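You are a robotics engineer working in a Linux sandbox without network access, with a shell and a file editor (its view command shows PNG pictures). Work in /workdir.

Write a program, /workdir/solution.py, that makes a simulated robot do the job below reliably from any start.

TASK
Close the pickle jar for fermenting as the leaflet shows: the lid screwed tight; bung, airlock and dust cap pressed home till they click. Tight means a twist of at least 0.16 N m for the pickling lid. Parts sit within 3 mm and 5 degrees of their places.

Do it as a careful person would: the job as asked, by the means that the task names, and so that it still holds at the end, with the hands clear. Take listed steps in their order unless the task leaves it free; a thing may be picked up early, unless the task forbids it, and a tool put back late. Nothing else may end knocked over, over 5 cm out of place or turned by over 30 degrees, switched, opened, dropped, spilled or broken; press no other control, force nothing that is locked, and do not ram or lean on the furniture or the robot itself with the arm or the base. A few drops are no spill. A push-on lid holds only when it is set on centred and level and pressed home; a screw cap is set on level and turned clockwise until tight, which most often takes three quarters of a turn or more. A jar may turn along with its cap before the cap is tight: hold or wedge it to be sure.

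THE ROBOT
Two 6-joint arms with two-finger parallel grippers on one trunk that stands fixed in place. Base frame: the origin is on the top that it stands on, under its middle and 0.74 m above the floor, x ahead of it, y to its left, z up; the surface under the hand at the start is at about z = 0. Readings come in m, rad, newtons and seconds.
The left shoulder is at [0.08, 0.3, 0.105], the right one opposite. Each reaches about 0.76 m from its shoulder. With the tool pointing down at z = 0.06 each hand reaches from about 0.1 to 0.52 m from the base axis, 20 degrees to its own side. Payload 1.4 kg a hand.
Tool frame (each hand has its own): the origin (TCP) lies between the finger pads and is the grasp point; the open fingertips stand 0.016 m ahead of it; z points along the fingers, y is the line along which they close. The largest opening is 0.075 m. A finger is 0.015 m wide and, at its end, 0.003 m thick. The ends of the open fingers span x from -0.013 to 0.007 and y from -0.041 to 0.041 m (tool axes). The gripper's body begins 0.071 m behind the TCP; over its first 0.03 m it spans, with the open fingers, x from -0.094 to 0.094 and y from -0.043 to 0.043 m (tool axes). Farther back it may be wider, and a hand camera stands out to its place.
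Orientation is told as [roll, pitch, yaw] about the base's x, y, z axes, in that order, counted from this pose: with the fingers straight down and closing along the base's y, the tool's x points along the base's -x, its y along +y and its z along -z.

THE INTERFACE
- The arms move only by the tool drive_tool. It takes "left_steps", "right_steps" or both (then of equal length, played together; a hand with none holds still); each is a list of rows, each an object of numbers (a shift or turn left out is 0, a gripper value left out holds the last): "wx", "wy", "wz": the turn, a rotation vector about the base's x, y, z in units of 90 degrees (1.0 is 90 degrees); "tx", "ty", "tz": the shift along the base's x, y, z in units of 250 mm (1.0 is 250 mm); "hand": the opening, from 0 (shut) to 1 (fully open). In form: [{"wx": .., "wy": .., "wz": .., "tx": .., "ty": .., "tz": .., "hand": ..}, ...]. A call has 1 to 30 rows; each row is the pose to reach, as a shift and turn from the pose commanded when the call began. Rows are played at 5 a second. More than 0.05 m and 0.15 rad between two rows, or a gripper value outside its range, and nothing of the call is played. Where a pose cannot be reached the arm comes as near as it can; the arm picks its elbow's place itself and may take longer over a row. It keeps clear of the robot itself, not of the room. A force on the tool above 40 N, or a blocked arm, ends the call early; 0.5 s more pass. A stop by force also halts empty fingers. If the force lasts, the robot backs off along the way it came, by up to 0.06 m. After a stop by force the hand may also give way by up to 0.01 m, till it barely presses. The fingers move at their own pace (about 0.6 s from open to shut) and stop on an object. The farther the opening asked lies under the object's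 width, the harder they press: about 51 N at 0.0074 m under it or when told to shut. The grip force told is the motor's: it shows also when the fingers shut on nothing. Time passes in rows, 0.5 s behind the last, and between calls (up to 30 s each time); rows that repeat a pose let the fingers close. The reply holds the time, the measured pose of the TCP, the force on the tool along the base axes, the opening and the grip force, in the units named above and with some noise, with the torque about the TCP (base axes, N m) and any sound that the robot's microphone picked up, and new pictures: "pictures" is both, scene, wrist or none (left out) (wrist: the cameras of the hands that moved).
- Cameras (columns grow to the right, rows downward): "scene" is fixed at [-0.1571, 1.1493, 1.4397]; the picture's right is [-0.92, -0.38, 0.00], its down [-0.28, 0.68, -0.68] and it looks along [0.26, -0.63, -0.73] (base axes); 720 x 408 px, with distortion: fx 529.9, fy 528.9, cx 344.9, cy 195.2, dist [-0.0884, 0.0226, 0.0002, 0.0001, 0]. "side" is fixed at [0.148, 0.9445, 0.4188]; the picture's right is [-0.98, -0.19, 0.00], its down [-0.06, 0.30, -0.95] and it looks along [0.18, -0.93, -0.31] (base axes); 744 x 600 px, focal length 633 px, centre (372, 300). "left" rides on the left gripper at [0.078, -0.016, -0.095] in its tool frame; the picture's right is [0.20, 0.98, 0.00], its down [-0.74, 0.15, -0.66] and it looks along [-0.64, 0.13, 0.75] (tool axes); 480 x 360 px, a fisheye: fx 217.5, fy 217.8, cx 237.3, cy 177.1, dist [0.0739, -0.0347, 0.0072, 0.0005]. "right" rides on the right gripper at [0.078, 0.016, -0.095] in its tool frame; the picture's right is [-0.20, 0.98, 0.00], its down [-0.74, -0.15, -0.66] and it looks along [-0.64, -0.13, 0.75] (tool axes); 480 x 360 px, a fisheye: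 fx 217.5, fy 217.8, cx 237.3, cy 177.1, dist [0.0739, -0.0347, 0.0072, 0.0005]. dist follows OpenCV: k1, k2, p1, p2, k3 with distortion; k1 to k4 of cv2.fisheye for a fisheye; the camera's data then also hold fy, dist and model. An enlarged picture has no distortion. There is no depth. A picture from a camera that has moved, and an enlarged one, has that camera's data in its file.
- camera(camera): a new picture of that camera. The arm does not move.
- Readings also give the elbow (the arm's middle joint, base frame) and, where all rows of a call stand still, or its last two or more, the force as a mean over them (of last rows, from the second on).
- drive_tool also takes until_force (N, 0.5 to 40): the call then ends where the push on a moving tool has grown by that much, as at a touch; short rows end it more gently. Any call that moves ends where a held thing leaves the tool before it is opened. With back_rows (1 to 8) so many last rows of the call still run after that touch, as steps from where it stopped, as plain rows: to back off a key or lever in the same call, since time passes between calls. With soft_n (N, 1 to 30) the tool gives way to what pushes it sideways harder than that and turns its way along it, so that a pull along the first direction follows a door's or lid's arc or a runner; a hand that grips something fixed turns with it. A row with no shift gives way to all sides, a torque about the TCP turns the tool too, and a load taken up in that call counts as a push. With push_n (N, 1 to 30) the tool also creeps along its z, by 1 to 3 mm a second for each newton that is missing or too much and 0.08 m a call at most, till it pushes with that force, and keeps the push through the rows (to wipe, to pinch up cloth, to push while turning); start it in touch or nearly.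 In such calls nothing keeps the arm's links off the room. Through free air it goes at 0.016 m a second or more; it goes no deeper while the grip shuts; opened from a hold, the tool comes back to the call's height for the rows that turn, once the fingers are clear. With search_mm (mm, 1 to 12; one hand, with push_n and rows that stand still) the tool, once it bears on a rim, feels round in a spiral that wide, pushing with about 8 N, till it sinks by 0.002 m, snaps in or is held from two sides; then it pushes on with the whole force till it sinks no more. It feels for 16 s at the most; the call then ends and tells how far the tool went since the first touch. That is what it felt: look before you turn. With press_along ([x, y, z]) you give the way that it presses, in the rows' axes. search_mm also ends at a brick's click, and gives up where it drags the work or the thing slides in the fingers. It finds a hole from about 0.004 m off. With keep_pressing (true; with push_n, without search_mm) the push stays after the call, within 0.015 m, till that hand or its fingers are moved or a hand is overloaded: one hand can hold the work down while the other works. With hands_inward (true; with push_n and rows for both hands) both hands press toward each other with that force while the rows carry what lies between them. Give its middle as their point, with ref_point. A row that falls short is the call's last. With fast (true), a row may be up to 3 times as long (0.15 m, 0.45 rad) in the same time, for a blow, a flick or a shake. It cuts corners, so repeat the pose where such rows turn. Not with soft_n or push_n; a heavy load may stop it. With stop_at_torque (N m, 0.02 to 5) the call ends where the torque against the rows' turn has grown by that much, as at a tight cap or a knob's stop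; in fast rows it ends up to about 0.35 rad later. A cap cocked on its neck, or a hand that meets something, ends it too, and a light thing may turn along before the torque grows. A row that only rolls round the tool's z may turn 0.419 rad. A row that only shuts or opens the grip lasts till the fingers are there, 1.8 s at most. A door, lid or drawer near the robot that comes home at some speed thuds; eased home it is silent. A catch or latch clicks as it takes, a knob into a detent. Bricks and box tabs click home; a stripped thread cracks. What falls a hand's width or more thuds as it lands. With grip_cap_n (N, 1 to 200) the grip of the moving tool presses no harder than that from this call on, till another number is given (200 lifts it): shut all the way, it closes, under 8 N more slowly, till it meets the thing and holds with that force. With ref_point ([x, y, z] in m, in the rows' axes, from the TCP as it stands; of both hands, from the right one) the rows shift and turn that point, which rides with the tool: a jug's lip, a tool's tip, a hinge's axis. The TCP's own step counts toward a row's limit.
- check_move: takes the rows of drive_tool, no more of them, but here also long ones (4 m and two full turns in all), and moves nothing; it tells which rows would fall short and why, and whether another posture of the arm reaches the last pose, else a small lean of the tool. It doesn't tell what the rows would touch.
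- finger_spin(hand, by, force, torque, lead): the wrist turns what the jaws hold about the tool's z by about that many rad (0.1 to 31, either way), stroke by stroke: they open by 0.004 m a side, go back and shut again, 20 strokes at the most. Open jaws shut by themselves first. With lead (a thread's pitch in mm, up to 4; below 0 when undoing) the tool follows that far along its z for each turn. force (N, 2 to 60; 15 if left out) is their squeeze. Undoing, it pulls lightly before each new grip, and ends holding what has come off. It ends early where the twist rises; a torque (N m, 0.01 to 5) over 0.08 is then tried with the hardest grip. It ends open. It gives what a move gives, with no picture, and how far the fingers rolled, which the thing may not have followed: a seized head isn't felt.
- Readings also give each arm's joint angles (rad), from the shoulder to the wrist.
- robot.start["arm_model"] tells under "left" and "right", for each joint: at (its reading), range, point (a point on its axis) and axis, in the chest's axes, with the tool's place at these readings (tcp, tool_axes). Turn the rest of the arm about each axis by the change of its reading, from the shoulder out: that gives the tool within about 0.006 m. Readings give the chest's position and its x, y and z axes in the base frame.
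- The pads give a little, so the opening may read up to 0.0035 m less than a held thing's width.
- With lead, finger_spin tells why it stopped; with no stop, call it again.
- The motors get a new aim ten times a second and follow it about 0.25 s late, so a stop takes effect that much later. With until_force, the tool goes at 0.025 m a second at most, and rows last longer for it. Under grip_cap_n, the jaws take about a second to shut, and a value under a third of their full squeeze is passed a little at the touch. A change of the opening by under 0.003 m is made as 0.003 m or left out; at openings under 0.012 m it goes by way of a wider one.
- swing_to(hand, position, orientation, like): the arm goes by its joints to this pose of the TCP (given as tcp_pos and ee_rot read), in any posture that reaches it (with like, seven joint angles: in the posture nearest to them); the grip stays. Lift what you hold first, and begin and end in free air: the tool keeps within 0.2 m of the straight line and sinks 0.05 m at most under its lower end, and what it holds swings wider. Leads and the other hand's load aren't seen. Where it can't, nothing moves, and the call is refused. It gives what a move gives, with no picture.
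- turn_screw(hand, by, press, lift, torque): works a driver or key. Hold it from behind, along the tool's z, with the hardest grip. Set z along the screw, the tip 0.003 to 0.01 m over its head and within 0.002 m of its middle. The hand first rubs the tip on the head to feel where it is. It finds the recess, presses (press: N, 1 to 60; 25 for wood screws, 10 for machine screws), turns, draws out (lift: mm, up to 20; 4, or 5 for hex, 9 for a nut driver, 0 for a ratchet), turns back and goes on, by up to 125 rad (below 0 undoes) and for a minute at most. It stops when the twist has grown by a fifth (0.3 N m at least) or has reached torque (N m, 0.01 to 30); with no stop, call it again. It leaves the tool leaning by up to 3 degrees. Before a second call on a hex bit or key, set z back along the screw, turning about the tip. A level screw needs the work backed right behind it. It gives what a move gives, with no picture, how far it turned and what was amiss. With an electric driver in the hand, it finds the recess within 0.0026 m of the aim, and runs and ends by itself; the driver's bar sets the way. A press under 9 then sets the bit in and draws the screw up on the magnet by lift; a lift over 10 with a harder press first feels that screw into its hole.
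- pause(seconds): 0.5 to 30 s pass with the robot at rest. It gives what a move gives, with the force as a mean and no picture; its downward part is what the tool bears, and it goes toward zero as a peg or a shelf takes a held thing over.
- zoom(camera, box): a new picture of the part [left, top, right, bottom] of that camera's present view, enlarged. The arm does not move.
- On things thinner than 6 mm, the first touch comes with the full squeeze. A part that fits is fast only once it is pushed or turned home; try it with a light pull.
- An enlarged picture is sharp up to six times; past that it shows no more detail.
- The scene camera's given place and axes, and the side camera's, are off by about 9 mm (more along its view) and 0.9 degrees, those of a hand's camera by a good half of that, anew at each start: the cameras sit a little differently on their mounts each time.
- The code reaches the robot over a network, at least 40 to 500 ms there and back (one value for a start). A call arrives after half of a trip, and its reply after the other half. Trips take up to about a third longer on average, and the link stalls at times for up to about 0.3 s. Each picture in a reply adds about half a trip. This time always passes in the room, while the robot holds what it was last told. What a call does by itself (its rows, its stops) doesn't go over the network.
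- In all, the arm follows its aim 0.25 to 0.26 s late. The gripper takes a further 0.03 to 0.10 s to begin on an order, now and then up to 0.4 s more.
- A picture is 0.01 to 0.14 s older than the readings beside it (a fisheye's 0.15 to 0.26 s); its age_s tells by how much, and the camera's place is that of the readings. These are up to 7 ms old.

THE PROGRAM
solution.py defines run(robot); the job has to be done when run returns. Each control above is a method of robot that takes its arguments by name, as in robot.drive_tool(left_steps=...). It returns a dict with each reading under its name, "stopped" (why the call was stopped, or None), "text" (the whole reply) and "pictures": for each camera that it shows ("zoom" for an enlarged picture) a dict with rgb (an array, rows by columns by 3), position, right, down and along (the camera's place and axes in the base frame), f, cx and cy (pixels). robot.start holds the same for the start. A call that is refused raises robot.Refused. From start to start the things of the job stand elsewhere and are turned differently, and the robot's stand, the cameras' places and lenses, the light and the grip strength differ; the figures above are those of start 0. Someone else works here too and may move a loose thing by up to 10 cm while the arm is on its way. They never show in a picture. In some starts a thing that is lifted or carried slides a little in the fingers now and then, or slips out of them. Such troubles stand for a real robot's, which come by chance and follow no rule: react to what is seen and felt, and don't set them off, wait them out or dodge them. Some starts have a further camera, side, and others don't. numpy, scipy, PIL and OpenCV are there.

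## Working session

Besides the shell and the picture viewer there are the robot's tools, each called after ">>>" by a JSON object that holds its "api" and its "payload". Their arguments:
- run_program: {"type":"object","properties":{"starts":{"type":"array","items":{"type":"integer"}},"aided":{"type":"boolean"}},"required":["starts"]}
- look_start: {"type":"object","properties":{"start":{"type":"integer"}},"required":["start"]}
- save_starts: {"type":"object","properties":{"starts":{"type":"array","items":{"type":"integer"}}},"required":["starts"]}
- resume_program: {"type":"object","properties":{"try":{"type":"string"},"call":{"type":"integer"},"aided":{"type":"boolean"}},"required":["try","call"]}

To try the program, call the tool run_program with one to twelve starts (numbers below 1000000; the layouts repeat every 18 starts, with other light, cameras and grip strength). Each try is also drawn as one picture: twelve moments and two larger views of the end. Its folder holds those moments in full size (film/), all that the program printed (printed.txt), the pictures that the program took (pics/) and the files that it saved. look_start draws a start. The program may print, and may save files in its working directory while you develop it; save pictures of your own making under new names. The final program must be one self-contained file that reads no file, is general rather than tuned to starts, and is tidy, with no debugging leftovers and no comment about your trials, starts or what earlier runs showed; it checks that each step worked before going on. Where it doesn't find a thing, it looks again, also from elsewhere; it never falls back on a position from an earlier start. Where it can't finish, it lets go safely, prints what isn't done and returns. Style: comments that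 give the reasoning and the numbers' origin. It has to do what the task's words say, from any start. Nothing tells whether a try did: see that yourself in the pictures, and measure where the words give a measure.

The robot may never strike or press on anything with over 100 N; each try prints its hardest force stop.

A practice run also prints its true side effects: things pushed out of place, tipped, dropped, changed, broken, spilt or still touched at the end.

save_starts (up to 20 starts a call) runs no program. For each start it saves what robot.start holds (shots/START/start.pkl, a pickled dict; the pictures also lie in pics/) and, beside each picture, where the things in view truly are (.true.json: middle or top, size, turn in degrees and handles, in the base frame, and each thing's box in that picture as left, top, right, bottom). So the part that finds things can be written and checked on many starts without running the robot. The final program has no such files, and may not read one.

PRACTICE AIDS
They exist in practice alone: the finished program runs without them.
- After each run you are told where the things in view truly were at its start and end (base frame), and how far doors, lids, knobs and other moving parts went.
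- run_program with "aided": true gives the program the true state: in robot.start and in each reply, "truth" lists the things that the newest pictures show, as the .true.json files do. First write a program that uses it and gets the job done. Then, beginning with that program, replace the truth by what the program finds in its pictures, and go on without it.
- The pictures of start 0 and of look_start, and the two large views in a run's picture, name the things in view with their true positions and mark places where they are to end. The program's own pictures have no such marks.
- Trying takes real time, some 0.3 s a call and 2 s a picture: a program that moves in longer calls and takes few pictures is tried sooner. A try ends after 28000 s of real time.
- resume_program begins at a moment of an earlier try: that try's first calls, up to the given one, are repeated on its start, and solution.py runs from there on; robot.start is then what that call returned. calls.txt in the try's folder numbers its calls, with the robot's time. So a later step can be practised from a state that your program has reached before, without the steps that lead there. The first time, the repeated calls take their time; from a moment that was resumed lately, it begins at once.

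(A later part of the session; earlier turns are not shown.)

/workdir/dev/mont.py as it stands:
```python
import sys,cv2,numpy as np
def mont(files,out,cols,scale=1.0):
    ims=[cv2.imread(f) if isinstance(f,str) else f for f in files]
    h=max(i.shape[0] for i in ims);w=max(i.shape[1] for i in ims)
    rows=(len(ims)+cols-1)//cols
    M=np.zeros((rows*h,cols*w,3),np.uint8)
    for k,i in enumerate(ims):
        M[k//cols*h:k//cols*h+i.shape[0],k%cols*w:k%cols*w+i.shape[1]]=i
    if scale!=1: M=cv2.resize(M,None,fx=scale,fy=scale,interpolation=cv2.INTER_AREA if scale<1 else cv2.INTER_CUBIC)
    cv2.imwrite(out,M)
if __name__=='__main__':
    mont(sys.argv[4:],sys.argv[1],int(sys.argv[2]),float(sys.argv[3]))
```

```bash
cd /workdir && cat src/a_kin.py src/b_room.py src/c_see.py
```

```text
import itertools

import cv2
import numpy as np
from scipy import ndimage
from scipy.optimize import least_squares
from scipy.spatial import ConvexHull
from scipy.spatial.transform import Rotation

MM = 1e-3
DEG = np.pi / 180
UP = np.array([0.0, 0.0, 1.0])
HANDS = ("left", "right")


# --------------------------------------------------------------------------------------
# Geometry and arm kinematics
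# --------------------------------------------------------------------------------------

def unit(v):
    return v / np.maximum(np.linalg.norm(v, axis=-1, keepdims=True), 1e-12)


def rot_x(a):
    c, s = np.cos(a), np.sin(a)
    return np.array([[1, 0, 0], [0, c, -s], [0, s, c]])


def rot_y(a):
    c, s = np.cos(a), np.sin(a)
    return np.array([[c, 0, s], [0, 1, 0], [-s, 0, c]])


def rot_z(a):
    c, s = np.cos(a), np.sin(a)
    return np.array([[c, -s, 0], [s, c, 0], [0, 0, 1]])


def rot_of(rotvec):
    return Rotation.from_rotvec(rotvec).as_matrix()


def rotvec_of(matrix):
    return Rotation.from_matrix(matrix).as_rotvec()


def angle_between(a, b):
    return np.arctan2(np.linalg.norm(np.cross(a, b)), np.dot(a, b))


def rot_between(a, b):
    """The smallest rotation that takes direction a to direction b."""
    axis = np.cross(a, b)
    if np.linalg.norm(axis) < 1e-9:
        axis = np.cross(a, [1.0, 0.3, 0.0])
    return rot_of(unit(axis) * angle_between(a, b))


class Pose:
    """A rigid frame: origin p, axes as the columns of R."""

    def __init__(self, p, R):
        self.p, self.R = np.array(p, float), np.array(R, float)

    def out(self, local):
        return np.asarray(local) @ self.R.T + self.p

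    def local(self, outer):
        return (np.asarray(outer) - self.p) @ self.R

    def __matmul__(self, other):
        return Pose(self.out(other.p), self.R @ other.R)

    def inverse(self):
        return Pose(-self.p @ self.R, self.R.T)

    def shifted(self, by):
        return Pose(self.p + by, self.R)

    def turned(self, R, about):
        return Pose(about + R @ (self.p - about), R @ self.R)

    @property
    def axis(self):
        return self.R[:, 2]


TOOL_DOWN = np.diag([-1.0, 1.0, -1.0])


def tool_axes(heading, lean):
    """Fingers leaning out from straight down towards `heading`, closing along a level line."""
    return rot_z(heading) @ rot_y(-lean) @ TOOL_DOWN


class Kinematics:
    """Closed-form model of one arm. The link lengths are those of robot.start["arm_model"]."""

    SHOULDER_OUT, UPPER, FORE, WRIST = 0.02, 0.264, np.array([0.245, 0.0, 0.06]), 0.074
    TCP = np.array([0.044, 0.0, 0.1663])    # from where the last two axes cross, in tool axes

    def __init__(self, model, chest):
        self.base = np.array([*model["point"][0][:2], chest[2]])
        self.sense = np.sign(model["axis"][0][2])       # the two arms are mirror images
        self.limits = np.delete(np.array(model["range"]), 2, axis=0)    # joint 3 is a dummy

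    def links(self, q):
        """Shoulder, elbow, the wrist's frame and the tool's frame."""
        R = rot_z(self.sense * q[0])
        shoulder = self.base + self.SHOULDER_OUT * R[:, 0]
        R = R @ rot_y(q[1])
        elbow = shoulder + self.UPPER * R[:, 2]
        R = R @ rot_y(q[2] - np.pi / 2)
        wrist = Pose(elbow + R @ self.FORE, R @ rot_y(q[3] - np.pi / 2))
        R = wrist.R @ rot_x(self.sense * (np.pi / 2 - q[4])) @ rot_z(-self.sense * q[5]) @ TOOL_DOWN
        return shoulder, elbow, wrist, Pose(wrist.p - self.WRIST * wrist.axis + R @ self.TCP, R)

    def tool(self, q):
        return self.links(q)[3]

    def jacobian(self, q, point):
        """How a point of the tool (tool axes) moves with each joint."""
        here = self.tool(q).out(point)
        return np.column_stack([(self.tool(q + 1e-5 * e).out(point) - here) / 1e-5 for e in np.eye(6)])

    def joints(self, pose):
        """Joint angles for a tool pose, whatever their limits; out of reach, the elbow is straight."""
        centre = pose.out(-self.TCP) - self.base
        bearing = np.arctan2(centre[1], centre[0])
        R = rot_z(-bearing) @ pose.R
        pitch = np.arctan2(R[0, 2], R[2, 2]) % (2 * np.pi)
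        side = np.arcsin(np.clip(R[1, 2], -1, 1))
        rest = (rot_y(pitch - np.pi) @ rot_x(side)).T @ R @ TOOL_DOWN
        out = np.hypot(*centre[:2]) - self.SHOULDER_OUT - self.WRIST * np.sin(pitch)
        high = centre[2] - self.WRIST * np.cos(pitch)
        fore = np.linalg.norm(self.FORE)
        cos_bend = (out ** 2 + high ** 2 - self.UPPER ** 2 - fore ** 2) / (2 * self.UPPER * fore)
        cos_bend = np.clip(cos_bend, -1, 1)
        bend = np.arccos(cos_bend)
        shoulder = np.arctan2(out, high) - np.arctan2(fore * np.sin(bend), self.UPPER + fore * cos_bend)
        elbow = bend + np.arctan2(self.FORE[2], self.FORE[0])
        return np.array([self.sense * bearing, shoulder, elbow, pitch - shoulder - elbow,
                         np.pi / 2 - self.sense * side, -self.sense * np.arctan2(rest[1, 0], rest[0, 0])])

    def spare(self, q):
        """Distance to the nearest joint limit; a straight elbow (0.24 rad) counts as one."""
        return min((q - self.limits[:, 0]).min(), (self.limits[:, 1] - q).min(), (q[2] - 0.5) / 2)
# --------------------------------------------------------------------------------------
# Clearance: the robot as spheres, the things on the table as cylinders and wedges
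# --------------------------------------------------------------------------------------

def sphere_chain(a, b, radius, count):
    return np.c_[np.linspace(a, b, count), np.full(count, radius)]


# Measured on enlarged pictures of the hand: x, y, z and radius in mm, in tool axes.
# A finger is a triangular plate; its y counts outward from its pad.
FINGER_SPHERES = MM * np.array([
    [4, 2, 12, 4], [-2, 2, 12, 4], [3, 3, 3, 5], [-10, 2, 4, 5], [2, 4, -8, 6], [-20, 3, -6, 6],
    [0, 6, -21, 8], [-16, 6, -22, 9], [-34, 4, -20, 8], [-3, 9, -38, 12], [-25, 9, -40, 12],
    [-50, 7, -36, 11], [-72, 7, -44, 11], [-95, 7, -49, 11], [-5, 11, -54, 13], [-32, 11, -54, 13]])
PALM_SPHERES = MM * np.array(
    [[x, y, -78, 20] for x in (-10, -42, -74) for y in (-27, 0, 27)]
    + [[-44, 0, z, 35] for z in (-110, -140, -175)])
CAMERA_SPHERES = MM * np.array([[90, 18, -109, 23], [58, 13, -112, 11], [36, 10, -114, 11], [12, 7, -116, 11]])
# The camera mast stands between the shoulders and leans backwards.
MAST_SPHERES = np.vstack([sphere_chain([0, 0, 0.0], [0, 0, 0.07], 0.052, 3),
                          sphere_chain([-0.01, 0, 0.11], [-0.16, 0, 0.5], 0.035, 10)])


def hand_spheres(side, opening):
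    fingers = FINGER_SPHERES + [0, opening / 2, 0, 0]
    camera = CAMERA_SPHERES * [1, 1 if side == "right" else -1, 1, 1]
    return np.vstack([fingers, fingers * [1, -1, 1, 1], PALM_SPHERES, camera])


def sphere_gaps(a, b):
    """For each sphere of a, its gap to the nearest of b."""
    return (np.linalg.norm(a[:, None, :3] - b[None, :, :3], axis=2) - b[:, 3]).min(axis=1) - a[:, 3]


def beyond(a, b):
    """The signed distance from a square corner, given those from its two faces."""
    return np.hypot(np.maximum(a, 0), np.maximum(b, 0)) + np.minimum(np.maximum(a, b), 0)


class Post:
    """An upright thing on the table: all within `radius` of a rectangle with these half sides."""

    def __init__(self, xy, radius, height, half=(0.0, 0.0)):
        self.xy, self.radius, self.height, self.half = np.array(xy[:2], float), radius, height, half

    def distance(self, points):
        out = beyond(*(np.abs(points[:, :2] - self.xy) - self.half).T) - self.radius
        return beyond(out, points[:, 2] - self.height)


class Leaflet:
    """The leaflet: a 420 mm wide board that leans back on a stand, 193 mm deep and 265 mm high."""

    HALF_WIDTH, DEPTH, HEIGHT, SETBACK = 0.21, 0.193, 0.265, 0.15

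    def __init__(self, foot_xy, heading):
        self.frame = Pose([*foot_xy, 0.0], rot_z(heading))     # middle of the front edge, x backwards

    def distance(self, points):
        x, y, z = self.frame.local(points).T
        front = (z * self.SETBACK - x * self.HEIGHT) / np.hypot(self.SETBACK, self.HEIGHT)
        across = np.max([front, x - self.DEPTH, z - self.HEIGHT], axis=0)
        return beyond(across, np.abs(y) - self.HALF_WIDTH)
# --------------------------------------------------------------------------------------
# Pictures
# --------------------------------------------------------------------------------------

class View:
    """One picture with its lens. Points are given in the camera's axes (right, down, along)."""

    def __init__(self, picture, table=None):
        self.rgb = picture["rgb"].astype(np.float32)
        self.size = np.array(self.rgb.shape[1::-1])
        axes = np.column_stack([picture["right"], picture["down"], picture["along"]])
        self.told = Pose(picture["position"], rot_of(rotvec_of(axes)))
        self.focal = np.array([picture["f"], picture.get("fy", picture["f"])])
        self.centre = np.array([picture["cx"], picture["cy"]]) - 0.5    # told from the pixel's corner
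        self.model, self.dist = picture.get("model"), picture.get("dist")
        self.smooth = cv2.GaussianBlur(self.rgb, (0, 0), 0.7)
        self.table = table_colour(self.smooth) if table is None else table

    def _radius(self, angle):
        """Distance from the centre, in focal lengths, of a ray `angle` off the axis."""
        if self.model == "fisheye":
            return angle * np.polyval([*self.dist[3::-1], 1], angle ** 2)
        r = np.tan(np.minimum(angle, 1.5))
        if self.model is None:
            return r
        return r * np.polyval([self.dist[1], self.dist[0], 1], np.minimum(r, 1.3) ** 2)

    def project(self, points):
        off = np.maximum(np.linalg.norm(points[..., :2], axis=-1, keepdims=True), 1e-9)
        return points[..., :2] / off * self._radius(np.arctan2(off, points[..., 2:])) * self.focal + self.centre

    def rays(self, pixels):
        flat = (np.asarray(pixels, float) - self.centre) / self.focal
        angles = np.linspace(0, 1.45, 3000)
        angle = np.interp(np.linalg.norm(flat, axis=-1, keepdims=True), self._radius(angles), angles)
        return np.concatenate([unit(flat) * np.sin(angle), np.cos(angle)], axis=-1)

    def shows(self, pixels, margin=0):
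        inside = np.all((pixels >= margin) & (pixels <= self.size - 1 - margin), axis=-1)
        if self.model == "fisheye":     # its corners are black
            inside &= np.linalg.norm(pixels - self.centre, axis=-1) < 0.495 * self.size[0] - margin
        return inside


def sample(image, pixels):
    pixels = pixels.astype(np.float32)
    return cv2.remap(image, pixels[..., 0], pixels[..., 1], cv2.INTER_LINEAR, borderMode=cv2.BORDER_REPLICATE)


def tint(rgb):
    """Log of red and of blue over green: light and shade cancel, and a colour cast only shifts it."""
    log = np.log(rgb + 6.0)     # the 6 keeps the grain in dark pixels small
    return log[..., ::2] - log[..., 1:2]


def table_colour(rgb):
    """The commonest pinkish colour. All others are judged against it, which takes out the camera's cast."""
    colours = rgb[::3, ::3].reshape(-1, 3)
    colours = colours[colours.mean(axis=1) > 60]
    tints, centre = tint(colours), np.array([0.21, -0.06])
    for width in (0.1, 0.07, 0.05, 0.04, 0.04):
        off = np.linalg.norm(tints - centre, axis=1)
        near = off <= max(width, np.percentile(off, 1))
        centre = tints[near].mean(axis=0)
    return np.percentile(colours[near], 60, axis=0)


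# --------------------------------------------------------------------------------------
# Models: the edges that a thing shows to a camera
# --------------------------------------------------------------------------------------

RIM, CREASE, LINE = 0, 1, 2     # against the background; within the outline; a bright thin line


class Edges:
    """Sample points on a model's edges, with their direction and the side that is outward."""

    def __init__(self, points, along, outward, kind, label):
        self.points, self.along, self.outward = points, along, outward
        self.kind = np.broadcast_to(kind, len(points))
        self.label = np.broadcast_to(label, len(points))

    def _fields(self):
        return self.points, self.along, self.outward, self.kind, self.label

    def __getitem__(self, which):
        return Edges(*(field[which] for field in self._fields()))

    def placed(self, pose):
        return Edges(pose.out(self.points), self.along @ pose.R.T, self.outward @ pose.R.T, self.kind, self.label)

    @staticmethod
    def line(a, b, outward, kind, label, spacing):
        count = int(np.linalg.norm(b - a) / spacing + 0.8)
        points = a + (b - a) * ((np.arange(count) + 0.5) / max(count, 1))[:, None]
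        return Edges(points, np.tile(unit(b - a), (count, 1)), np.tile(outward, (count, 1)), kind, label)

    @staticmethod
    def joined(many):
        return Edges(*map(np.concatenate, zip(*(edges._fields() for edges in many))))


class Lathe:
    """A round part. Its profile (radius, height in mm) runs outward below, up outside, inward on top."""

    def __init__(self, name, profile):
        self.name = name
        self.profile = MM * np.array(profile, float)
        self.radius, self.height = self.profile.max(axis=0)
        self.middle = UP * self.height / 2

    def outline(self, pose, count=8):
        """Points all over the part: every corner of its profile at `count` bearings."""
        turn = np.linspace(0, 2 * np.pi, count + 1)
        ring = np.c_[np.cos(turn), np.sin(turn), 0 * turn]
        return pose.out(self.profile[:, None, :1] * ring + self.profile[:, None, 1:] * UP)

    def spheres(self, pose):
        points = self.outline(pose)[[1, len(self.profile) // 2, -3]].reshape(-1, 3)
        return np.c_[points, np.full(len(points), 4 * MM)]

    def hits(self, points, directions):
        """Signed distances along rays to the surface, nan where a face is missed."""
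        (r0, z0), (dr, dz) = self.profile.T, (np.roll(self.profile, -1, axis=0) - self.profile).T
        flat = np.abs(dz) < 1e-7
        slope = dr / np.where(flat, 1, dz)
        pz, vz = points[:, 2:], directions[:, 2:]
        pp, pv, vv = ((u[:, :2] * v[:, :2]).sum(axis=1, keepdims=True)
                      for u, v in ((points, points), (points, directions), (directions, directions)))
        cone = r0 + (pz - z0) * slope
        a, b, c = vv - (vz * slope) ** 2, pv - cone * vz * slope, pp - cone ** 2
        with np.errstate(all="ignore"):
            root = np.sqrt(b * b - a * c)
            on_cone = np.stack([(-b - root) / a, (-b + root) / a])
            share = (pz + on_cone * vz - z0) / dz
            on_cone[~((share >= 0) & (share <= 1)) | flat] = np.nan
            on_flat = (z0 - pz) / vz
            share = (np.sqrt(pp + 2 * pv * on_flat + vv * on_flat ** 2) - r0) / dr
            on_flat[~((share >= 0) & (share <= 1) & flat)] = np.nan
        return np.hstack([*on_cone, on_flat])

    def hides(self, points, eye):
        return (self.hits(points, unit(eye - points)) > 0).any(axis=1)

    def edges(self, eye, spacing=None):
        spacing = spacing or max(self.radius, self.height / 2) / 14
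        run = np.roll(self.profile, -1, axis=0) - self.profile
        normals = unit(run[:, ::-1] * [1, -1])
        bearing, reach = np.arctan2(eye[1], eye[0]), np.hypot(*eye[:2])

        def around(turn, rz):
            return np.c_[rz[..., 0] * np.cos(turn), rz[..., 0] * np.sin(turn), rz[..., 1] + 0 * turn]

        found = []
        for i, corner in enumerate(self.profile):
            if corner[0] > 0:       # the circle that this corner of the profile makes
                turn = np.linspace(0, 2 * np.pi, max(12, int(2 * np.pi * corner[0] / spacing)), endpoint=False)
                points = around(turn, corner)
                before, after = (((eye - points) * around(turn, normals[k])).sum(axis=1) > 0 for k in (i - 1, i))
                circle = Edges(points, around(turn + np.pi / 2, np.array([1.0, 0])),
                               around(turn, unit(normals[i - 1] + normals[i])), CREASE, self.name)
                sharp = normals[i - 1] @ normals[i] < 0.8
                found.append(circle[(before != after) | (before & after & sharp)])
            n_r, n_z = normals[i]
            cosine = (n_r * corner[0] - n_z * (eye[2] - corner[1])) / (n_r * reach + 1e-12)
            count = int(np.linalg.norm(run[i]) / spacing + 0.3)
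            if abs(cosine) < 1 and count and n_r > 0:       # the two lines where the face turns away
                rz = corner + run[i] * ((np.arange(count) + 0.5) / count)[:, None]
                for sign in (-1, 1):
                    turn = np.full(count, bearing + sign * np.arccos(cosine))
                    found.append(Edges(around(turn, rz), around(turn, unit(run[i])), around(turn, normals[i]),
                                       CREASE, self.name))
        edges = Edges.joined(found)
        lifted = edges.points + 0.03 * MM * edges.outward       # so that a face doesn't hide its own edge
        hits = self.hits(lifted, unit(eye - lifted))
        edges.kind = np.where((hits < 0).any(axis=1), CREASE, RIM)
        return edges[~(hits > 0).any(axis=1)]


class Solid:
    """A convex thing with flat faces, given by its corners in mm."""

    def __init__(self, name, corners, spacing=2 * MM):
        self.name, self.spacing = name, spacing
        self.corners = MM * np.array(corners, float)
        self.middle = self.corners.mean(axis=0)
        hull = ConvexHull(self.corners)
        self.normals, self.levels = hull.equations[:, :3], hull.equations[:, 3]
        self.seams = [(face, other, *np.delete(hull.simplices[face], k))
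                      for face, others in enumerate(hull.neighbors) for k, other in enumerate(others) if face < other]

    def hides(self, points, eye):
        outside = points @ self.normals.T + self.levels
        leaving = unit(eye - points) @ self.normals.T
        cross = -outside / np.where(leaving == 0, 1e-12, leaving)
        enters = np.where(leaving < 0, cross, 0).max(axis=1)
        return np.maximum(enters, 0) < np.where(leaving >= 0, cross, np.inf).min(axis=1)

    def edges(self, eye):
        facing = self.normals @ eye + self.levels > 0
        return Edges.joined([Edges.line(self.corners[a], self.corners[b], unit(self.normals[f] + self.normals[g]),
                                        RIM, self.name, self.spacing)
                             for f, g, a, b in self.seams if facing[f] != facing[g]])


class Group:
    """Several models, each with its pose, that move as one and hide one another."""

    def __init__(self, members, middle):
        self.members, self.middle = members, np.array(middle, float)

    def hides(self, points, eye):
        return np.any([model.hides(pose.local(points), pose.local(eye)) for model, pose in self.members], axis=0)

    def edges(self, eye):
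        found = []
        for i, (model, pose) in enumerate(self.members):
            edges = model.edges(pose.local(eye)).placed(pose)
            for other, place in self.members[:i] + self.members[i + 1:]:
                edges = edges[~other.hides(place.local(edges.points + 0.05 * MM * edges.outward), place.local(eye))]
            found.append(edges)
        return Edges.joined(found)
```

```bash
cd /workdir && cat src/d_fit.py
```

```text
# Profiles measured on enlarged pictures of the parts, in the leaflet's order.
PARTS = {name: Lathe(name, profile) for name, profile in {
    "disc": [(0, 2), (36, 2), (36, 5), (7, 5), (7, 37.8), (5.6, 40), (0, 40)],
    "weight": [(7.7, 0), (21, 0), (21, 28), (9.2, 28), (7.7, 26.4)],
    "lid": [(43.5, 0), (46.7, 0), (46.7, 16), (45.1, 18.2), (23.8, 18.2), (23.8, 41), (22.8, 42), (14.4, 42),
            (13.9, 41.5), (13.9, 14), (43.5, 14)],
    "ring": [(25.7, 0), (29, 0), (29, 12), (25.7, 12)],
    "bung": [(5.1, 0), (10.9, 0), (12.8, 5), (12.8, 14), (16.5, 14), (16.5, 25), (15.5, 26), (6.5, 26), (5.1, 24.5)],
    "airlock": [(0, 0), (3.3, 0), (4.5, 4), (4.5, 20), (18, 20), (18, 76), (15.5, 76), (15.5, 23), (0, 23)],
    "bell": [(10, 0), (12, 0), (12, 33), (11, 34), (0, 34), (0, 32), (10, 32)],
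    "cap": [(18.5, 0), (22, 0), (22, 12), (21, 13), (0, 13), (0, 10), (18.5, 10)],
}.items()}


ORIGIN = Pose(np.zeros(3), np.eye(3))


def box(*spans):
    return list(itertools.product(*spans))


class Jar:
    """The glass jar in its tray. The thread, the far rim, the label and the tray are what shows of it."""

    RIM_HEIGHT, NECK = 163 * MM, 41.15 * MM
    name, middle = "jar", UP * 0.13

    def __init__(self):
        turn = np.linspace(-80, 510, 130) * DEG
        out = np.c_[np.cos(turn), np.sin(turn), 0 * turn]
        rise = MM * (151.2 + 5.2 * turn / (2 * np.pi))
        self.thread = Edges(self.NECK * out + np.outer(rise, UP), np.cross(UP, out), out, LINE, "glass")
        self.rim = Edges(self.NECK * out + self.RIM_HEIGHT * UP, np.cross(UP, out), out, CREASE, "glass")[:79]
        self.label = Solid("label", box((-46.3, -46.29), (-25.1, 25.1), (65.7, 100.3)), 4 * MM)
        self.tray = Solid("wood", box((-58.8, 58.8), (-58.8, 58.8), (0, 39.6)), 8 * MM)
        self.body = Solid("glass", box((-47, 47), (-47, 47), (41, 165)))

    def hides(self, points, eye):
        return np.zeros(len(points), bool)

    def edges(self, eye):
        tray = self.tray.edges(eye)
        found = [self.thread, self.rim[self.rim.outward @ eye < 0], tray[~self.body.hides(tray.points, eye)]]
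        return Edges.joined(found + [self.label.edges(eye)] * int(eye[0] < -0.06))


class Fingers(Group):
    """The two fingers in tool axes, each as two solids between three measured cross-sections (mm)."""

    TIP = [(7, 0, 15), (7, 2, 15), (6, 0, 16), (6, 2, 16), (-6.7, 0, 16), (-6.7, 2, 16)]
    KINK = [(8.3, 0.7, -13.1), (8.3, 6.3, -13.1), (-30.4, 0.7, -13.1), (-30.4, 2.7, -13.1)]
    ROOT = [(11.6, 3.7, -60), (11.6, 24.1, -60), (-71.7, 3.7, -60), (-71.7, 7.4, -60)]
    SOLIDS = [(sign, Solid("finger", np.multiply(corners, [1, sign, 1]), 1.5 * MM))
              for corners, sign in itertools.product((TIP + KINK, KINK + ROOT), (1, -1))]

    def __init__(self, opening):
        super().__init__([(solid, ORIGIN.shifted([0, sign * opening / 2, 0])) for sign, solid in self.SOLIDS], [0, 0, 0])

    def hides(self, points, eye):
        # With a margin, so that a finger's own edge is never taken for one just beside it.
        return np.any([Group.hides(self, points + MM * np.array(by), eye)
                       for by in ([0.6, 0.9, 0.6], [0.6, -0.9, 0.6])], axis=0)

    def edges(self, eye):
        edges = super().edges(eye)
        return edges[(edges.points[:, 2] > -34 * MM) & (np.abs(edges.points[:, 2] - MM * self.KINK[0][2]) > 1e-6)]


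# Colours as tints less the table's: a line from the lit to the shaded face, the distance from that
# line at which the likeness has fallen to a half, and the range of brightness (the table's is 1).
COLOURS = {
    "disc": ((-0.20, 0.00), (-0.12, -0.02), 0.05, (0.85, 9)),
    "weight": ((0.16, -0.12), (0.24, -0.40), 0.08, (0.1, 0.85)),
    "lid": ((-0.80, 0.50), (-0.24, 0.28), 0.15, (0.1, 9)),
    "ring": ((0.02, -1.10), (0.02, -0.70), 0.16, (0.25, 9)),
    "bung": ((0.55, -0.10), (0.85, -0.17), 0.2, (0.1, 9)),
    "airlock": ((-0.32, 0.10), (-0.15, 0.05), 0.05, (0.55, 1.35)),
    "bell": ((0.35, -0.55), (0.50, -0.72), 0.14, (0.3, 9)),
    "cap": ((-0.80, -0.35), (-0.36, -0.28), 0.15, (0.15, 9)),
    "wood": ((0.02, -0.30), (0.10, -0.50), 0.08, (0.3, 9)),
    "pickles": ((-0.25, -0.25), (-0.32, -0.75), 0.14, (0.2, 9)),
    "label": ((-0.16, -0.08), (-0.08, -0.16), 0.06, (0.7, 9)),
    "finger": ((-0.22, 0.04), (-0.05, 0.02), 0.25, (-9, 0.5)),
    "table": ((-0.01, 0.00), (0.02, 0.00), 0.07, (0.4, 9)),
}


def likeness(rgb, name, table):
    """From 0 to 1: how much each pixel looks like `name`, given the table's colour in this camera."""
    start, end, spread, (dark, bright) = COLOURS[name]
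    run = np.subtract(end, start)
    off = tint(rgb) - tint(table) - start
    off = off - np.clip(off @ run / (run @ run), 0, 1)[..., None] * run
    level = rgb.mean(axis=-1) / table.mean()
    lit = np.clip(np.minimum(level - dark, bright - level) / 0.15 + 0.5, 0, 1)
    return (lit / (1 + ((off ** 2).sum(axis=-1) / spread ** 2) ** 2)).astype(np.float32)


# --------------------------------------------------------------------------------------
# Fitting a model to a picture
# --------------------------------------------------------------------------------------

def drawn(view, model, pose, screens=()):
    """The model's edges that show in the picture, with their pixels and outward normals there.

    `screens` are (model, pose) of other things that may stand in front; all poses are in camera axes.
    """
    eye = np.zeros(3)
    edges = model.edges(pose.local(eye)).placed(pose)
    for thing, place in screens:
        edges = edges[~thing.hides(place.local(edges.points), place.local(eye))]
    edges = edges[view.shows(view.project(edges.points), 4) & (edges.points[:, 2] > 0.02)]
    pixels = view.project(edges.points)
    normals = unit(view.project(edges.points + 0.1 * MM * edges.along) - pixels)[:, ::-1] * [1, -1]
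    outward = view.project(edges.points + 0.1 * MM * edges.outward) - pixels
    normals[(normals * outward).sum(axis=1) < 0] *= -1
    return edges, pixels, normals


def edge_offsets(view, edges, pixels, normals, reach):
    """How far out along its normal each edge lies in the picture (pixels), and how clear it is (0 to 1)."""
    pad = 8
    steps = np.arange(-2 * np.ceil(reach) - pad, 2 * np.ceil(reach) + pad + 1) / 2      # half pixels
    line = pixels[:, None] + normals[:, None] * steps[:, None]
    across = normals[:, None, ::-1] * [1, -1]
    colour = sum(sample(view.smooth, line + shift * across) for shift in (-2, -1, 0, 1, 2)) / 5

    def shifted(values, by):
        return values[:, pad + by:values.shape[1] - pad + by]

    contrast = np.linalg.norm(shifted(colour, 2) - shifted(colour, -2), axis=2)
    thin = edges.kind == LINE
    blue = ndimage.uniform_filter1d(colour[thin, :, 2], 3, axis=1)
    contrast[thin] = np.maximum(2 * shifted(blue, 0) - shifted(blue, 8) - shifted(blue, -8), 0)
    worth = np.ones_like(contrast)
    worth[thin] = np.clip((shifted(blue, 0) - np.maximum(shifted(blue, 8), shifted(blue, -8))) / 4, 0, 1)
    for name in set(edges.label[edges.kind == RIM]):
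        # An outline has the part's colour on its inner side only.
        rim = (edges.kind == RIM) & (edges.label == name)
        like = likeness(colour[rim], name, view.table)
        inner = np.maximum(shifted(like, -4), shifted(like, -8))
        worth[rim] = 0.15 + 0.85 * np.clip(inner - shifted(like, 5), 0, 1)
    offsets = steps[pad:-pad]
    score = contrast / (contrast + 15) * worth * np.exp(-0.5 * (offsets / reach) ** 2)
    peak = (contrast[:, 1:-1] >= contrast[:, :-2]) & (contrast[:, 1:-1] > contrast[:, 2:])
    best = 1 + np.argmax(score[:, 1:-1] * peak, axis=1)
    rows = np.arange(len(pixels))
    left, top, right = (contrast[rows, best + k] for k in (-1, 0, 1))
    fine = 0.25 * np.clip((right - left) / np.maximum(2 * top - left - right, 1e-6), -1, 1)
    return offsets[best] + fine, np.clip((top - 3) / 10, 0, 1) * peak[rows, best - 1]   # grain makes up to 3


class Fit:
    """A model's pose in camera axes, and the share of its edges that the picture bears out."""

    def __init__(self, pose, support, count=0, information=None):
        self.pose, self.support, self.count, self.information = pose, support, count, information


def fit_edges(view, model, guess, screens=(), reach=12, shift=10 * MM, tilt=4 * DEG, spin=1e-4, start=None):
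    """Gauss-Newton on the edge offsets. `shift`, `tilt` and `spin` tell how far off the guess may be."""
    pose = start or guess
    prior = np.diag(1 / np.array([shift, shift, shift, tilt, tilt, spin]) ** 2)
    for width in [*np.geomspace(max(reach, 2.5), 2.5, 7), 2.0, 2.0]:
        edges, pixels, normals = drawn(view, model, pose, screens)
        if len(pixels) < 15:
            return Fit(guess, 0.0)
        offsets, clear = edge_offsets(view, edges, pixels, normals, width)
        if width > 5:       # in a wide search an inner edge is easily taken for its neighbour
            clear = clear * np.where(edges.kind == CREASE, 0.05, 1)
        middle = pose.out(model.middle)
        slope = np.stack([((view.project(edges.points + 1e-5 * e) - pixels) * normals).sum(axis=1) / 1e-5
                          for e in np.eye(3)], axis=1)
        jacobian = np.c_[slope, np.cross(edges.points - middle, slope) @ pose.R]
        strayed = np.r_[middle - guess.out(model.middle), rotvec_of(guess.R.T @ pose.R)]
        step, noise = np.zeros(6), max(0.4, width / 6)
        for tolerance in (width, width / 2, width / 3, width / 4, width / 4):
            weight = clear / (1 + ((offsets - jacobian @ step) / max(tolerance, 0.8)) ** 2) ** 2
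            # Neighbouring samples err alike, so all together count as 30 at the most.
            weight = weight / noise ** 2 * min(1, 30 / max(weight.sum(), 1))
            information = jacobian.T @ (weight[:, None] * jacobian)
            step = np.linalg.solve(information + prior, jacobian.T @ (weight * offsets) - prior @ strayed)
        pose = pose.turned(rot_of(pose.R @ step[3:]), middle).shifted(step[:3])
    agrees = (np.abs(offsets - jacobian @ step) < 1.0) * clear
    return Fit(pose, agrees.mean(), len(pixels), information)


def silhouette(view, part, pose, scale):
    """The part's area in the picture, as a mask `scale` times the picture's size."""
    mask = np.zeros(np.ceil(view.size[::-1] * scale).astype(int), np.uint8)
    mesh = view.project(part.outline(pose, 24))
    mesh = np.round(np.clip((mesh + 0.5) * scale - 0.5, -4000, 4000) * 16).astype(np.int32)
    for a, b in zip(mesh, np.roll(mesh, 1, axis=0)):
        for quad in np.stack([a[:-1], a[1:], b[1:], b[:-1]], axis=1):
            cv2.fillConvexPoly(mask, quad, 1, shift=4)
    return mask


def slide(view, model, guess, screens=(), within=15 * MM, depths=(0.9, 0.95, 1.0, 1.05, 1.1)):
    """Slides the outline across the picture and in depth, to where it best parts its colour from the rest."""
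    middle = guess.out(model.middle)
    centre = view.project(middle)
    per_metre = np.linalg.norm(view.project(middle + [MM, 0, 0]) - centre) / MM
    stride = max(1.0, within * per_metre / 24)
    grid = np.arange(-24, 25) * stride
    shifts = np.stack(np.meshgrid(grid, grid), axis=-1).reshape(-1, 1, 2)
    shifts = shifts[np.linalg.norm(shifts[:, 0], axis=1) <= within * per_metre]
    maps, best = {}, (-np.inf, guess)
    for depth in depths:
        pose = guess.shifted(middle * (depth - 1))
        edges, pixels, normals = drawn(view, model, pose, screens)
        score, count = np.zeros(len(shifts)), 10
        for name in set(edges.label[edges.kind == RIM]):
            if name not in maps:
                maps[name] = cv2.GaussianBlur(likeness(view.smooth, name, view.table), (0, 0), 0.7 * stride)
            rim = (edges.kind == RIM) & (edges.label == name)
            at, gap = pixels[rim] + shifts, 1.5 * stride * normals[rim]
            score += (sample(maps[name], at - gap) - sample(maps[name], at + gap)).sum(axis=1)
            count += rim.sum()
        if score.max() / count > best[0]:
            there = view.rays(centre + shifts[np.argmax(score), 0]) * np.linalg.norm(middle) * depth
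            best = (score.max() / count, guess.shifted(there - middle))
    return best


def find(view, model, guess, screens=(), within=15 * MM, tilt=5 * DEG, spin=1e-4):
    """The best of several fits: from the guess, and from where the outline slides to when tilted."""
    middle = guess.out(model.middle)
    starts = [guess]
    level = unit(np.cross(guess.axis, middle))
    for lean in (0, -0.8 * tilt, 0.8 * tilt):
        leaning = guess.turned(rot_of(level * lean), middle)
        spread = min(within / np.linalg.norm(middle), 0.16)
        starts.append(slide(view, model, leaning, screens, within, 1 + spread * np.linspace(-1, 1, 7))[1])
    fits = [fit_edges(view, model, guess, screens, 10, within, tilt, spin, start) for start in starts]
    return max(fits, key=lambda fit: fit.support * fit.count / (fit.count + 30))
```

```bash
cd /workdir && cat src/e_arm.py dev/h.py
```

```text
# --------------------------------------------------------------------------------------
# One arm with its gripper and camera
# --------------------------------------------------------------------------------------

class Failed(Exception):
    """A step didn't work; the message says how."""


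WIDEST = 0.076      # the opening that "hand": 1 stands for


class Arm:
    def __init__(self, robot, side):
        self.robot, self.side = robot, side
        self.kinematics = Kinematics(robot.start["arm_model"][side], robot.start["chest position"])
        self.heard = ""
        self.take(robot.start)
        self.aim = self.read                # the commanded pose, from which rows count
        self.offsets = np.zeros(6)          # true less read joint angles, as far as they are known
        self.doubt = np.diag((DEG * np.array([0.1, 1.0, 1.0, 2.5, 1.0, 3.0])) ** 2)     # their covariance
        self.levelled_at = self.q
        self.lens = View(robot.start["pictures"][side])
        self.told_mount = self.mount = self.read.inverse() @ self.lens.told
        self.part = self.held = None        # what the fingers hold, and its pose in tool axes
        self.other = None
        # At rest the hand is out to its own side, above the tallest part.
        self.rest = self.stretched(np.sign(self.kinematics.base[1]) * 35 * DEG, 0.25, 0.19, 15 * DEG)

    def stretched(self, bearing, reach, height, lean):
        foot = self.kinematics.base * [1, 1, 0]
        return Pose(foot + reach * rot_z(bearing)[:, 0] + height * UP, tool_axes(bearing, lean))

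    def take(self, reply):
        def get(name):
            return np.array(reply[f"{self.side}_{name}"], float)

        self.read = Pose(get("tcp_pos"), Rotation.from_euler("xyz", get("ee_rot")).as_matrix() @ TOOL_DOWN)
        self.force, self.moment, self.opening = get("force"), get("moment"), float(get("opening"))

    @property
    def q(self):
        return self.kinematics.joints(self.read) + self.offsets

    @property
    def tool(self):
        """Where the tool truly is."""
        return self.kinematics.tool(self.q)

    def reading_for(self, tool):
        return self.kinematics.tool(self.kinematics.joints(tool) - self.offsets)

    def spare(self, q):
        return self.kinematics.spare(q - self.offsets)

    def level(self, standing, height):
        """A Kalman step on the offsets, from a thing seen (in tool axes) that is upright at a known height."""
        q = self.q

        def errors(change):
            pose = self.kinematics.tool(q + change) @ standing
            return np.r_[pose.axis[:2], pose.p[2] - height]

        # Sag and play change with the posture: by about half a degree from the table to the jar.
        self.doubt += np.diag([0, 0.1, 0.1, 1, 1, 1]) * DEG ** 2 * (0.01 + 0.3 * np.abs(q - self.levelled_at).max())
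        slope = np.column_stack([(errors(1e-4 * e) - errors(0)) / 1e-4 for e in np.eye(6)])
        noise = np.diag([0.25 * DEG, 0.25 * DEG, 3 * MM]) ** 2
        gain = self.doubt @ slope.T @ np.linalg.inv(slope @ self.doubt @ slope.T + noise)
        self.offsets, self.doubt = self.offsets - gain @ errors(0), self.doubt - gain @ slope @ self.doubt
        self.levelled_at = q

    # Looking

    def picture(self, reply, key):
        view = View(reply["pictures"][key], self.lens.table)
        self.read = view.told @ self.told_mount.inverse()       # the arm may have settled since its last reply
        return view

    def glance(self):
        return self.picture(self.robot.camera(camera=self.side), self.side)

    def look(self, points, margin):
        """An enlarged picture that takes in `points` (tool axes) and `margin` metres around them."""
        points = self.mount.local(points)
        pixels = self.lens.project(points)
        low, high = np.clip([pixels.min(axis=0), pixels.max(axis=0)], 0, self.lens.size)
        half = (high - low).max() / 2 + margin * self.lens.focal[0] / np.linalg.norm(points, axis=1).mean()
        half = np.clip(half, 40, 150)       # from sixfold to the widest that a flat picture shows well
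        centre = np.clip((low + high) / 2, half, self.lens.size - half)
        return self.picture(self.robot.zoom(camera=self.side, box=np.r_[centre - half, centre + half].tolist()), "zoom")

    def screens(self):
        """What the hand puts in front of its own camera."""
        tool = self.mount.inverse()
        return [(Fingers(self.opening), tool)] + ([(self.part, tool @ self.held)] if self.part else [])

    def calibrate(self):
        """Finds where the camera truly sits, from how it sees the open fingers."""
        fingers, guess = Fingers(self.opening), self.told_mount.inverse()
        view = self.look(MM * np.array(box([7], (-45, 45), (-25, 16))), 12 * MM)
        start = slide(view, fingers, guess, within=18 * MM, depths=np.linspace(0.87, 1.13, 11))[1]
        fit = fit_edges(view, fingers, guess, shift=6 * MM, tilt=0.6 * DEG, spin=0.6 * DEG, start=start)
        self.mount = fit.pose.inverse()
        note('mount', self.side, fit.support, (self.mount.p - self.told_mount.p) / MM); show(view, [(fingers, fit.pose, ())], 'mount')  #D
        return fit.support > 0.6

    # Moving

    def drive(self, poses, opening=None, **options):
        """Plays poses (as they are to be read) as rows. Returns why the robot stopped early, or None."""
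        for first in range(0, len(poses), 30):
            rows = []
            for pose in poses[first:first + 30]:
                step = np.r_[(pose.p - self.aim.p) / 0.25, rotvec_of(pose.R @ self.aim.R.T) / (np.pi / 2)]
                rows.append(dict(zip(("tx", "ty", "tz", "wx", "wy", "wz"), step.tolist())))
                if opening is not None:
                    rows[-1]["hand"] = float(np.clip(opening / WIDEST, 0, 1))
            reply = self.robot.drive_tool(**{f"{self.side}_steps": rows}, **options)
            self.take(reply)
            self.aim = self.read if reply["stopped"] or "push_n" in options or "soft_n" in options else pose
            if reply["stopped"]:
                return reply["stopped"]
        return None

    def line(self, goal, step=20 * MM, settle=1, **options):
        """A straight move to a commanded pose, `step` a row, and `settle` rows to come to rest."""
        shift, turn = goal.p - self.aim.p, rotvec_of(goal.R @ self.aim.R.T)
        count = int(max(np.linalg.norm(shift) / step, np.linalg.norm(turn) / 0.08)) + 1
        shares = np.r_[np.arange(1, count + 1) / count, np.ones(settle)]
        return self.drive([Pose(self.aim.p + shift * k, rot_of(turn * k) @ self.aim.R) for k in shares], **options)

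    def reach(self, tool, within=0.9 * MM, **options):
        """Brings the tool to a pose, aiming beyond it by as much as the soft joints stay short."""
        goal = self.reading_for(tool)
        stopped = self.line(goal, **options)
        for _ in range(2):
            short = goal.p - self.read.p
            if stopped or not within < np.linalg.norm(short) < 15 * MM:
                break
            stopped = self.line(Pose(self.aim.p + 0.7 * short, rot_of(0.7 * rotvec_of(goal.R @ self.read.R.T)) @ self.aim.R))
        return stopped

    def grip(self, opening, force=200):
        self.drive([self.aim] * 3, opening, grip_cap_n=force)

    # Keeping clear

    def spheres(self, q, opening=None):
        """The hand with its wrist, the forearm, and the upper arm with the base."""
        shoulder, elbow, wrist, tool = self.kinematics.links(q)
        hand = hand_spheres(self.side, self.opening if opening is None else opening)
        if self.part and opening is None:
            hand = np.vstack([hand, self.part.spheres(self.held)])
        motors = np.c_[wrist.out([[0.07, 0, -0.07], [0, 0, -0.01]]), [0.048, 0.048]]
        base = self.kinematics.base
        return (np.vstack([np.c_[tool.out(hand[:, :3]), hand[:, 3]], motors]), sphere_chain(elbow, wrist.p, 0.048, 6),
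                np.vstack([sphere_chain(shoulder, elbow, 0.045, 6), sphere_chain(base * [1, 1, 0], base, 0.05, 3)]))

    def clearance(self, obstacles, opening=None, floor=0.0, other_at_rest=False):
        """A function of the joint angles: the least gap to the obstacles, the table and the robot itself."""
        other = self.other
        robot = np.vstack([MAST_SPHERES, *other.spheres(other.kinematics.joints(other.rest) if other_at_rest else other.q)])

        def gap(q):
            hand, fore, upper = self.spheres(q, opening)
            moving = np.vstack([hand, fore, upper[2:6]])
            # The arm's own links are known better than the room, hence 15 mm of grace.
            return min((hand[:, 2] - hand[:, 3]).min() - floor, sphere_gaps(hand, upper).min() + 0.015,
                       sphere_gaps(moving, robot).min(),
                       *((thing.distance(moving[:, :3]) - moving[:, 3]).min() for thing in obstacles))

        return gap

    def between(self, a, b):
        """Joint angles from a to b, close enough together to be rows: 0.04 m and 0.13 rad."""
        count = 1
        while True:
            qs = np.linspace(a, b, count + 1)
            tools = [self.kinematics.tool(q) for q in qs]
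            worst = max(max(np.linalg.norm(u.p - v.p) / 0.04, np.linalg.norm(rotvec_of(u.R @ v.R.T)) / 0.13)
                        for u, v in zip(tools, tools[1:]))
            if worst <= 1:
                return list(qs[1:])
            count = int(np.ceil(count * worst))

    def travel(self, tool, obstacles, opening=None):
        """Goes to a far pose by the joints, over random way points if the direct way isn't clear."""
        start, end, gap = self.q, self.kinematics.joints(tool), self.clearance(obstacles)
        ends = [(q, gap(q) - 2 * MM) for q in (start, end)]

        def clear(q, margin):       # the margin may shrink towards the ends to what they have themselves
            return gap(q) > min(margin, *(least + 0.03 * np.abs(q - at).max() for at, least in ends))

        random = np.random.default_rng(0)
        raised = np.array([0, -0.25, -0.1, -0.3, 0, 0])
        for attempt in range(600):
            shares = np.linspace(0, 1, 2 + min(attempt, 1 + attempt % 2))[1:-1, None]
            via = start + (end - start) * shares + min(attempt / 60, 1.5) * (
                raised + 0.3 * random.normal(size=(len(shares), 6)))
            stops = [start, *np.clip(via, *(self.kinematics.limits + [0.12, -0.12]).T), end]
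            if any(self.spare(q) < 0 for q in stops[1:-1]):
                continue
            path = [q for a, b in zip(stops, stops[1:]) for q in np.linspace(a, b, 3 + int(np.abs(b - a).max() / 0.05))]
            if all(clear(q, 0.04 - attempt * 3e-5) for q in random.permutation(path)):
                note('travel', attempt, [round(e[1], 3) for e in ends])  #D
                poses = [self.kinematics.tool(q - self.offsets)
                         for a, b in zip(stops, stops[1:]) for q in self.between(a, b)]
                return self.drive(poses + poses[-1:] * 2, opening)
        raise Failed(f"the {self.side} arm finds no clear way")
# practice harness: logs calls, saves overlays
import sys,pickle,os,time,glob,json
sys.path.insert(0,'/workdir/dev')
for f_ in sorted(glob.glob('/workdir/src/*.py')): exec(compile(open(f_).read(),f_,'exec'))
from mont import mont
np.set_printoptions(precision=3,suppress=True,linewidth=250)
NAMES={'pressing disc':'disc','stoneware weight':'weight','day ring':'ring','airlock bell':'bell','pickling lid':'lid','rubber bung':'bung','airlock':'airlock','dust cap':'cap','airlock block':'block','pickle jar':'jar','pickling leaflet':'leaflet','canning jar':'can'}
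def truth(r): return {NAMES.get(t['name'],t['name']):t for t in r.get('truth') or []}
class Dev: calls=0;T={};fresh={};pic=None;n=0;log=None;t=0
def note(*a):
    if Dev.log is None: return
    print(f'[{Dev.calls}]',*[round(float(x),3) if isinstance(x,(float,np.floating)) else x for x in a],file=Dev.log,flush=True)
def tr(*names):
    o=[]
    for n in names:
        if n in Dev.fresh:
            t=Dev.fresh[n];c=np.array(t['centre'])-(np.r_[Dev.T['jar']['centre'][:2],0] if 'jar' in Dev.T and n!='jar' else 0)
            o.append(f"<{n} {np.round(c*1e3).astype(int)} tilt {t['tilt']} yaw {t['yaw']}>")
    return ' '.join(o)
def overlay(v,items,up=1,text=''):
    im=cv2.resize(v.rgb[:,:,::-1].astype('u1'),None,fx=up,fy=up,interpolation=cv2.INTER_CUBIC)
    for model,pose,screens in items:
        e,px,n=drawn(v,model,pose,screens)
        if len(px)==0: continue
        off,cl=edge_offsets(v,e,px,n,2.0)
        for p,o,c in zip(px,off,cl):
            cv2.circle(im,tuple(int(x) for x in np.round(((p+.5)*up-.5)*16)),14,(0,255,0) if abs(o)<1 and c>.3 else (0,0,255),-1,cv2.LINE_AA,4)
    if v.size[0]==480: im=im[::-1,::-1].copy()
    cv2.putText(im,text,(3,16),0,.55,(0,0,0),3);cv2.putText(im,text,(3,16),0,.55,(255,255,255),1)
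    return im
def show(v,items,tag,**kw):
    if Dev.log is None: return
    os.makedirs('o',exist_ok=True);name=f'o/{Dev.calls:03d}_{tag}'
    cv2.imwrite(name+'.jpg',overlay(v,items,text=f'{Dev.calls} {tag}'),[1,92])
    pickle.dump(dict(pic=Dev.pic,table=v.table,T=dict(Dev.T),fresh=Dev.fresh,poses=[(getattr(m,'name',''),p.p,p.R) for m,p,_ in items],**kw),open(name+'.pkl','wb'))
class Proxy:
    def __init__(s,robot):
        s.r=robot;s.start=robot.start;s.Refused=robot.Refused;Dev.T.update(truth(robot.start));Dev.log=open('log.txt','w')
    def __getattr__(s,name):
        def call(**kw):
            r=getattr(s.r,name)(**kw);Dev.calls+=1;Dev.t=r.get('t',Dev.t)
            if r.get('pictures'):
                Dev.fresh=truth(r);Dev.T.update(Dev.fresh);Dev.pic=list(r['pictures'].values())[0]
            if name in('drive_tool',):
                h='left' if 'left_steps' in kw else 'right';rows=kw[h+'_steps'];l=rows[-1]
                ex={k:v for k,v in r.items() if k not in('stopped','text','truth','pictures','t') and not k.startswith(('left_','right_','chest')) and 'joints allow' not in k}
                ex.update({k:v for k,v in r.items() if k.startswith(h) and k[len(h)+1:] not in('tcp_pos','ee_rot','force','moment','opening','grip_force','joint angles','elbow','mean force') and 'joints allow' not in k})
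                f=lambda x,n=1:np.array2string(np.round(np.array(x,float),n),precision=n,separator=',').replace(' ','')
                note(f"   t={r['t']:.0f} {h[0]} {len(rows)}r",f([l[k]*250 for k in('tx','ty','tz')]),f([l[k]*90 for k in('wx','wy','wz')]),{k:v for k,v in kw.items() if 'steps' not in k} or '','->',f(np.array(r[h+'_tcp_pos'])*1e3),'F',f(r[h+'_force']),'M',f(r[h+'_moment'],2),'o',round(r[h+'_opening']*1e3,1),r[h+'_grip_force'],r['stopped'] or '',ex or '')
                if len(kw)>1 or r['stopped']: print(Dev.calls,r['text'],file=open('texts.txt','a'))
            return r
        return call
def true_obstacles(skip=()):
    o=[]
    for n,t in Dev.T.items():
        c=np.array(t['centre'])
        if n in skip: continue
        if n=='leaflet':
            h=np.radians(t['yaw']+90);o.append(Leaflet(c[:2]-.0965*np.array([np.cos(h),np.sin(h)]),h))
        elif n=='jar': o+=[Post(c,.042,.165),Post(c,.015,.135,(.031,.031)),Post(c,0,.04,(.059,.059)),Post(c,0,.012,(.013,.082))]
        else: o.append(Post(c,t['size'][0]/2*(1.4 if n=='block' else 1),t['foot_top_z'][1]))
    return o
def keep(job,tag):
    arms=job.arms;st=dict(job={k:v for k,v in job.__dict__.items() if k not in('robot','arms')},arms=[{k:v for k,v in a.__dict__.items() if k not in('robot','other')} for a in arms],T=Dev.T,calls=Dev.calls)
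    P_(open(f'state_{Dev.calls}_{tag}.pkl','wb')).dump(st);note('STATE',tag)
class P_(pickle.Pickler):
    def persistent_id(s,o): return o.__name__ if isinstance(o,type) and globals().get(o.__name__) is o else None
class U_(pickle.Unpickler):
    def persistent_load(s,n): return globals()[n]
def restore(robot,path,cls):
    st=U_(open(glob.glob(path)[0],'rb')).load();job=cls.__new__(cls);job.__dict__.update(st['job']);job.robot=robot;job.arms=[]
    for d in st['arms']:
        a=Arm.__new__(Arm);a.__dict__.update(d);a.robot=robot;job.arms.append(a)
    job.arms[0].other,job.arms[1].other=job.arms[::-1];Dev.T.update(st['T']);Dev.calls=st['calls'];return job
```

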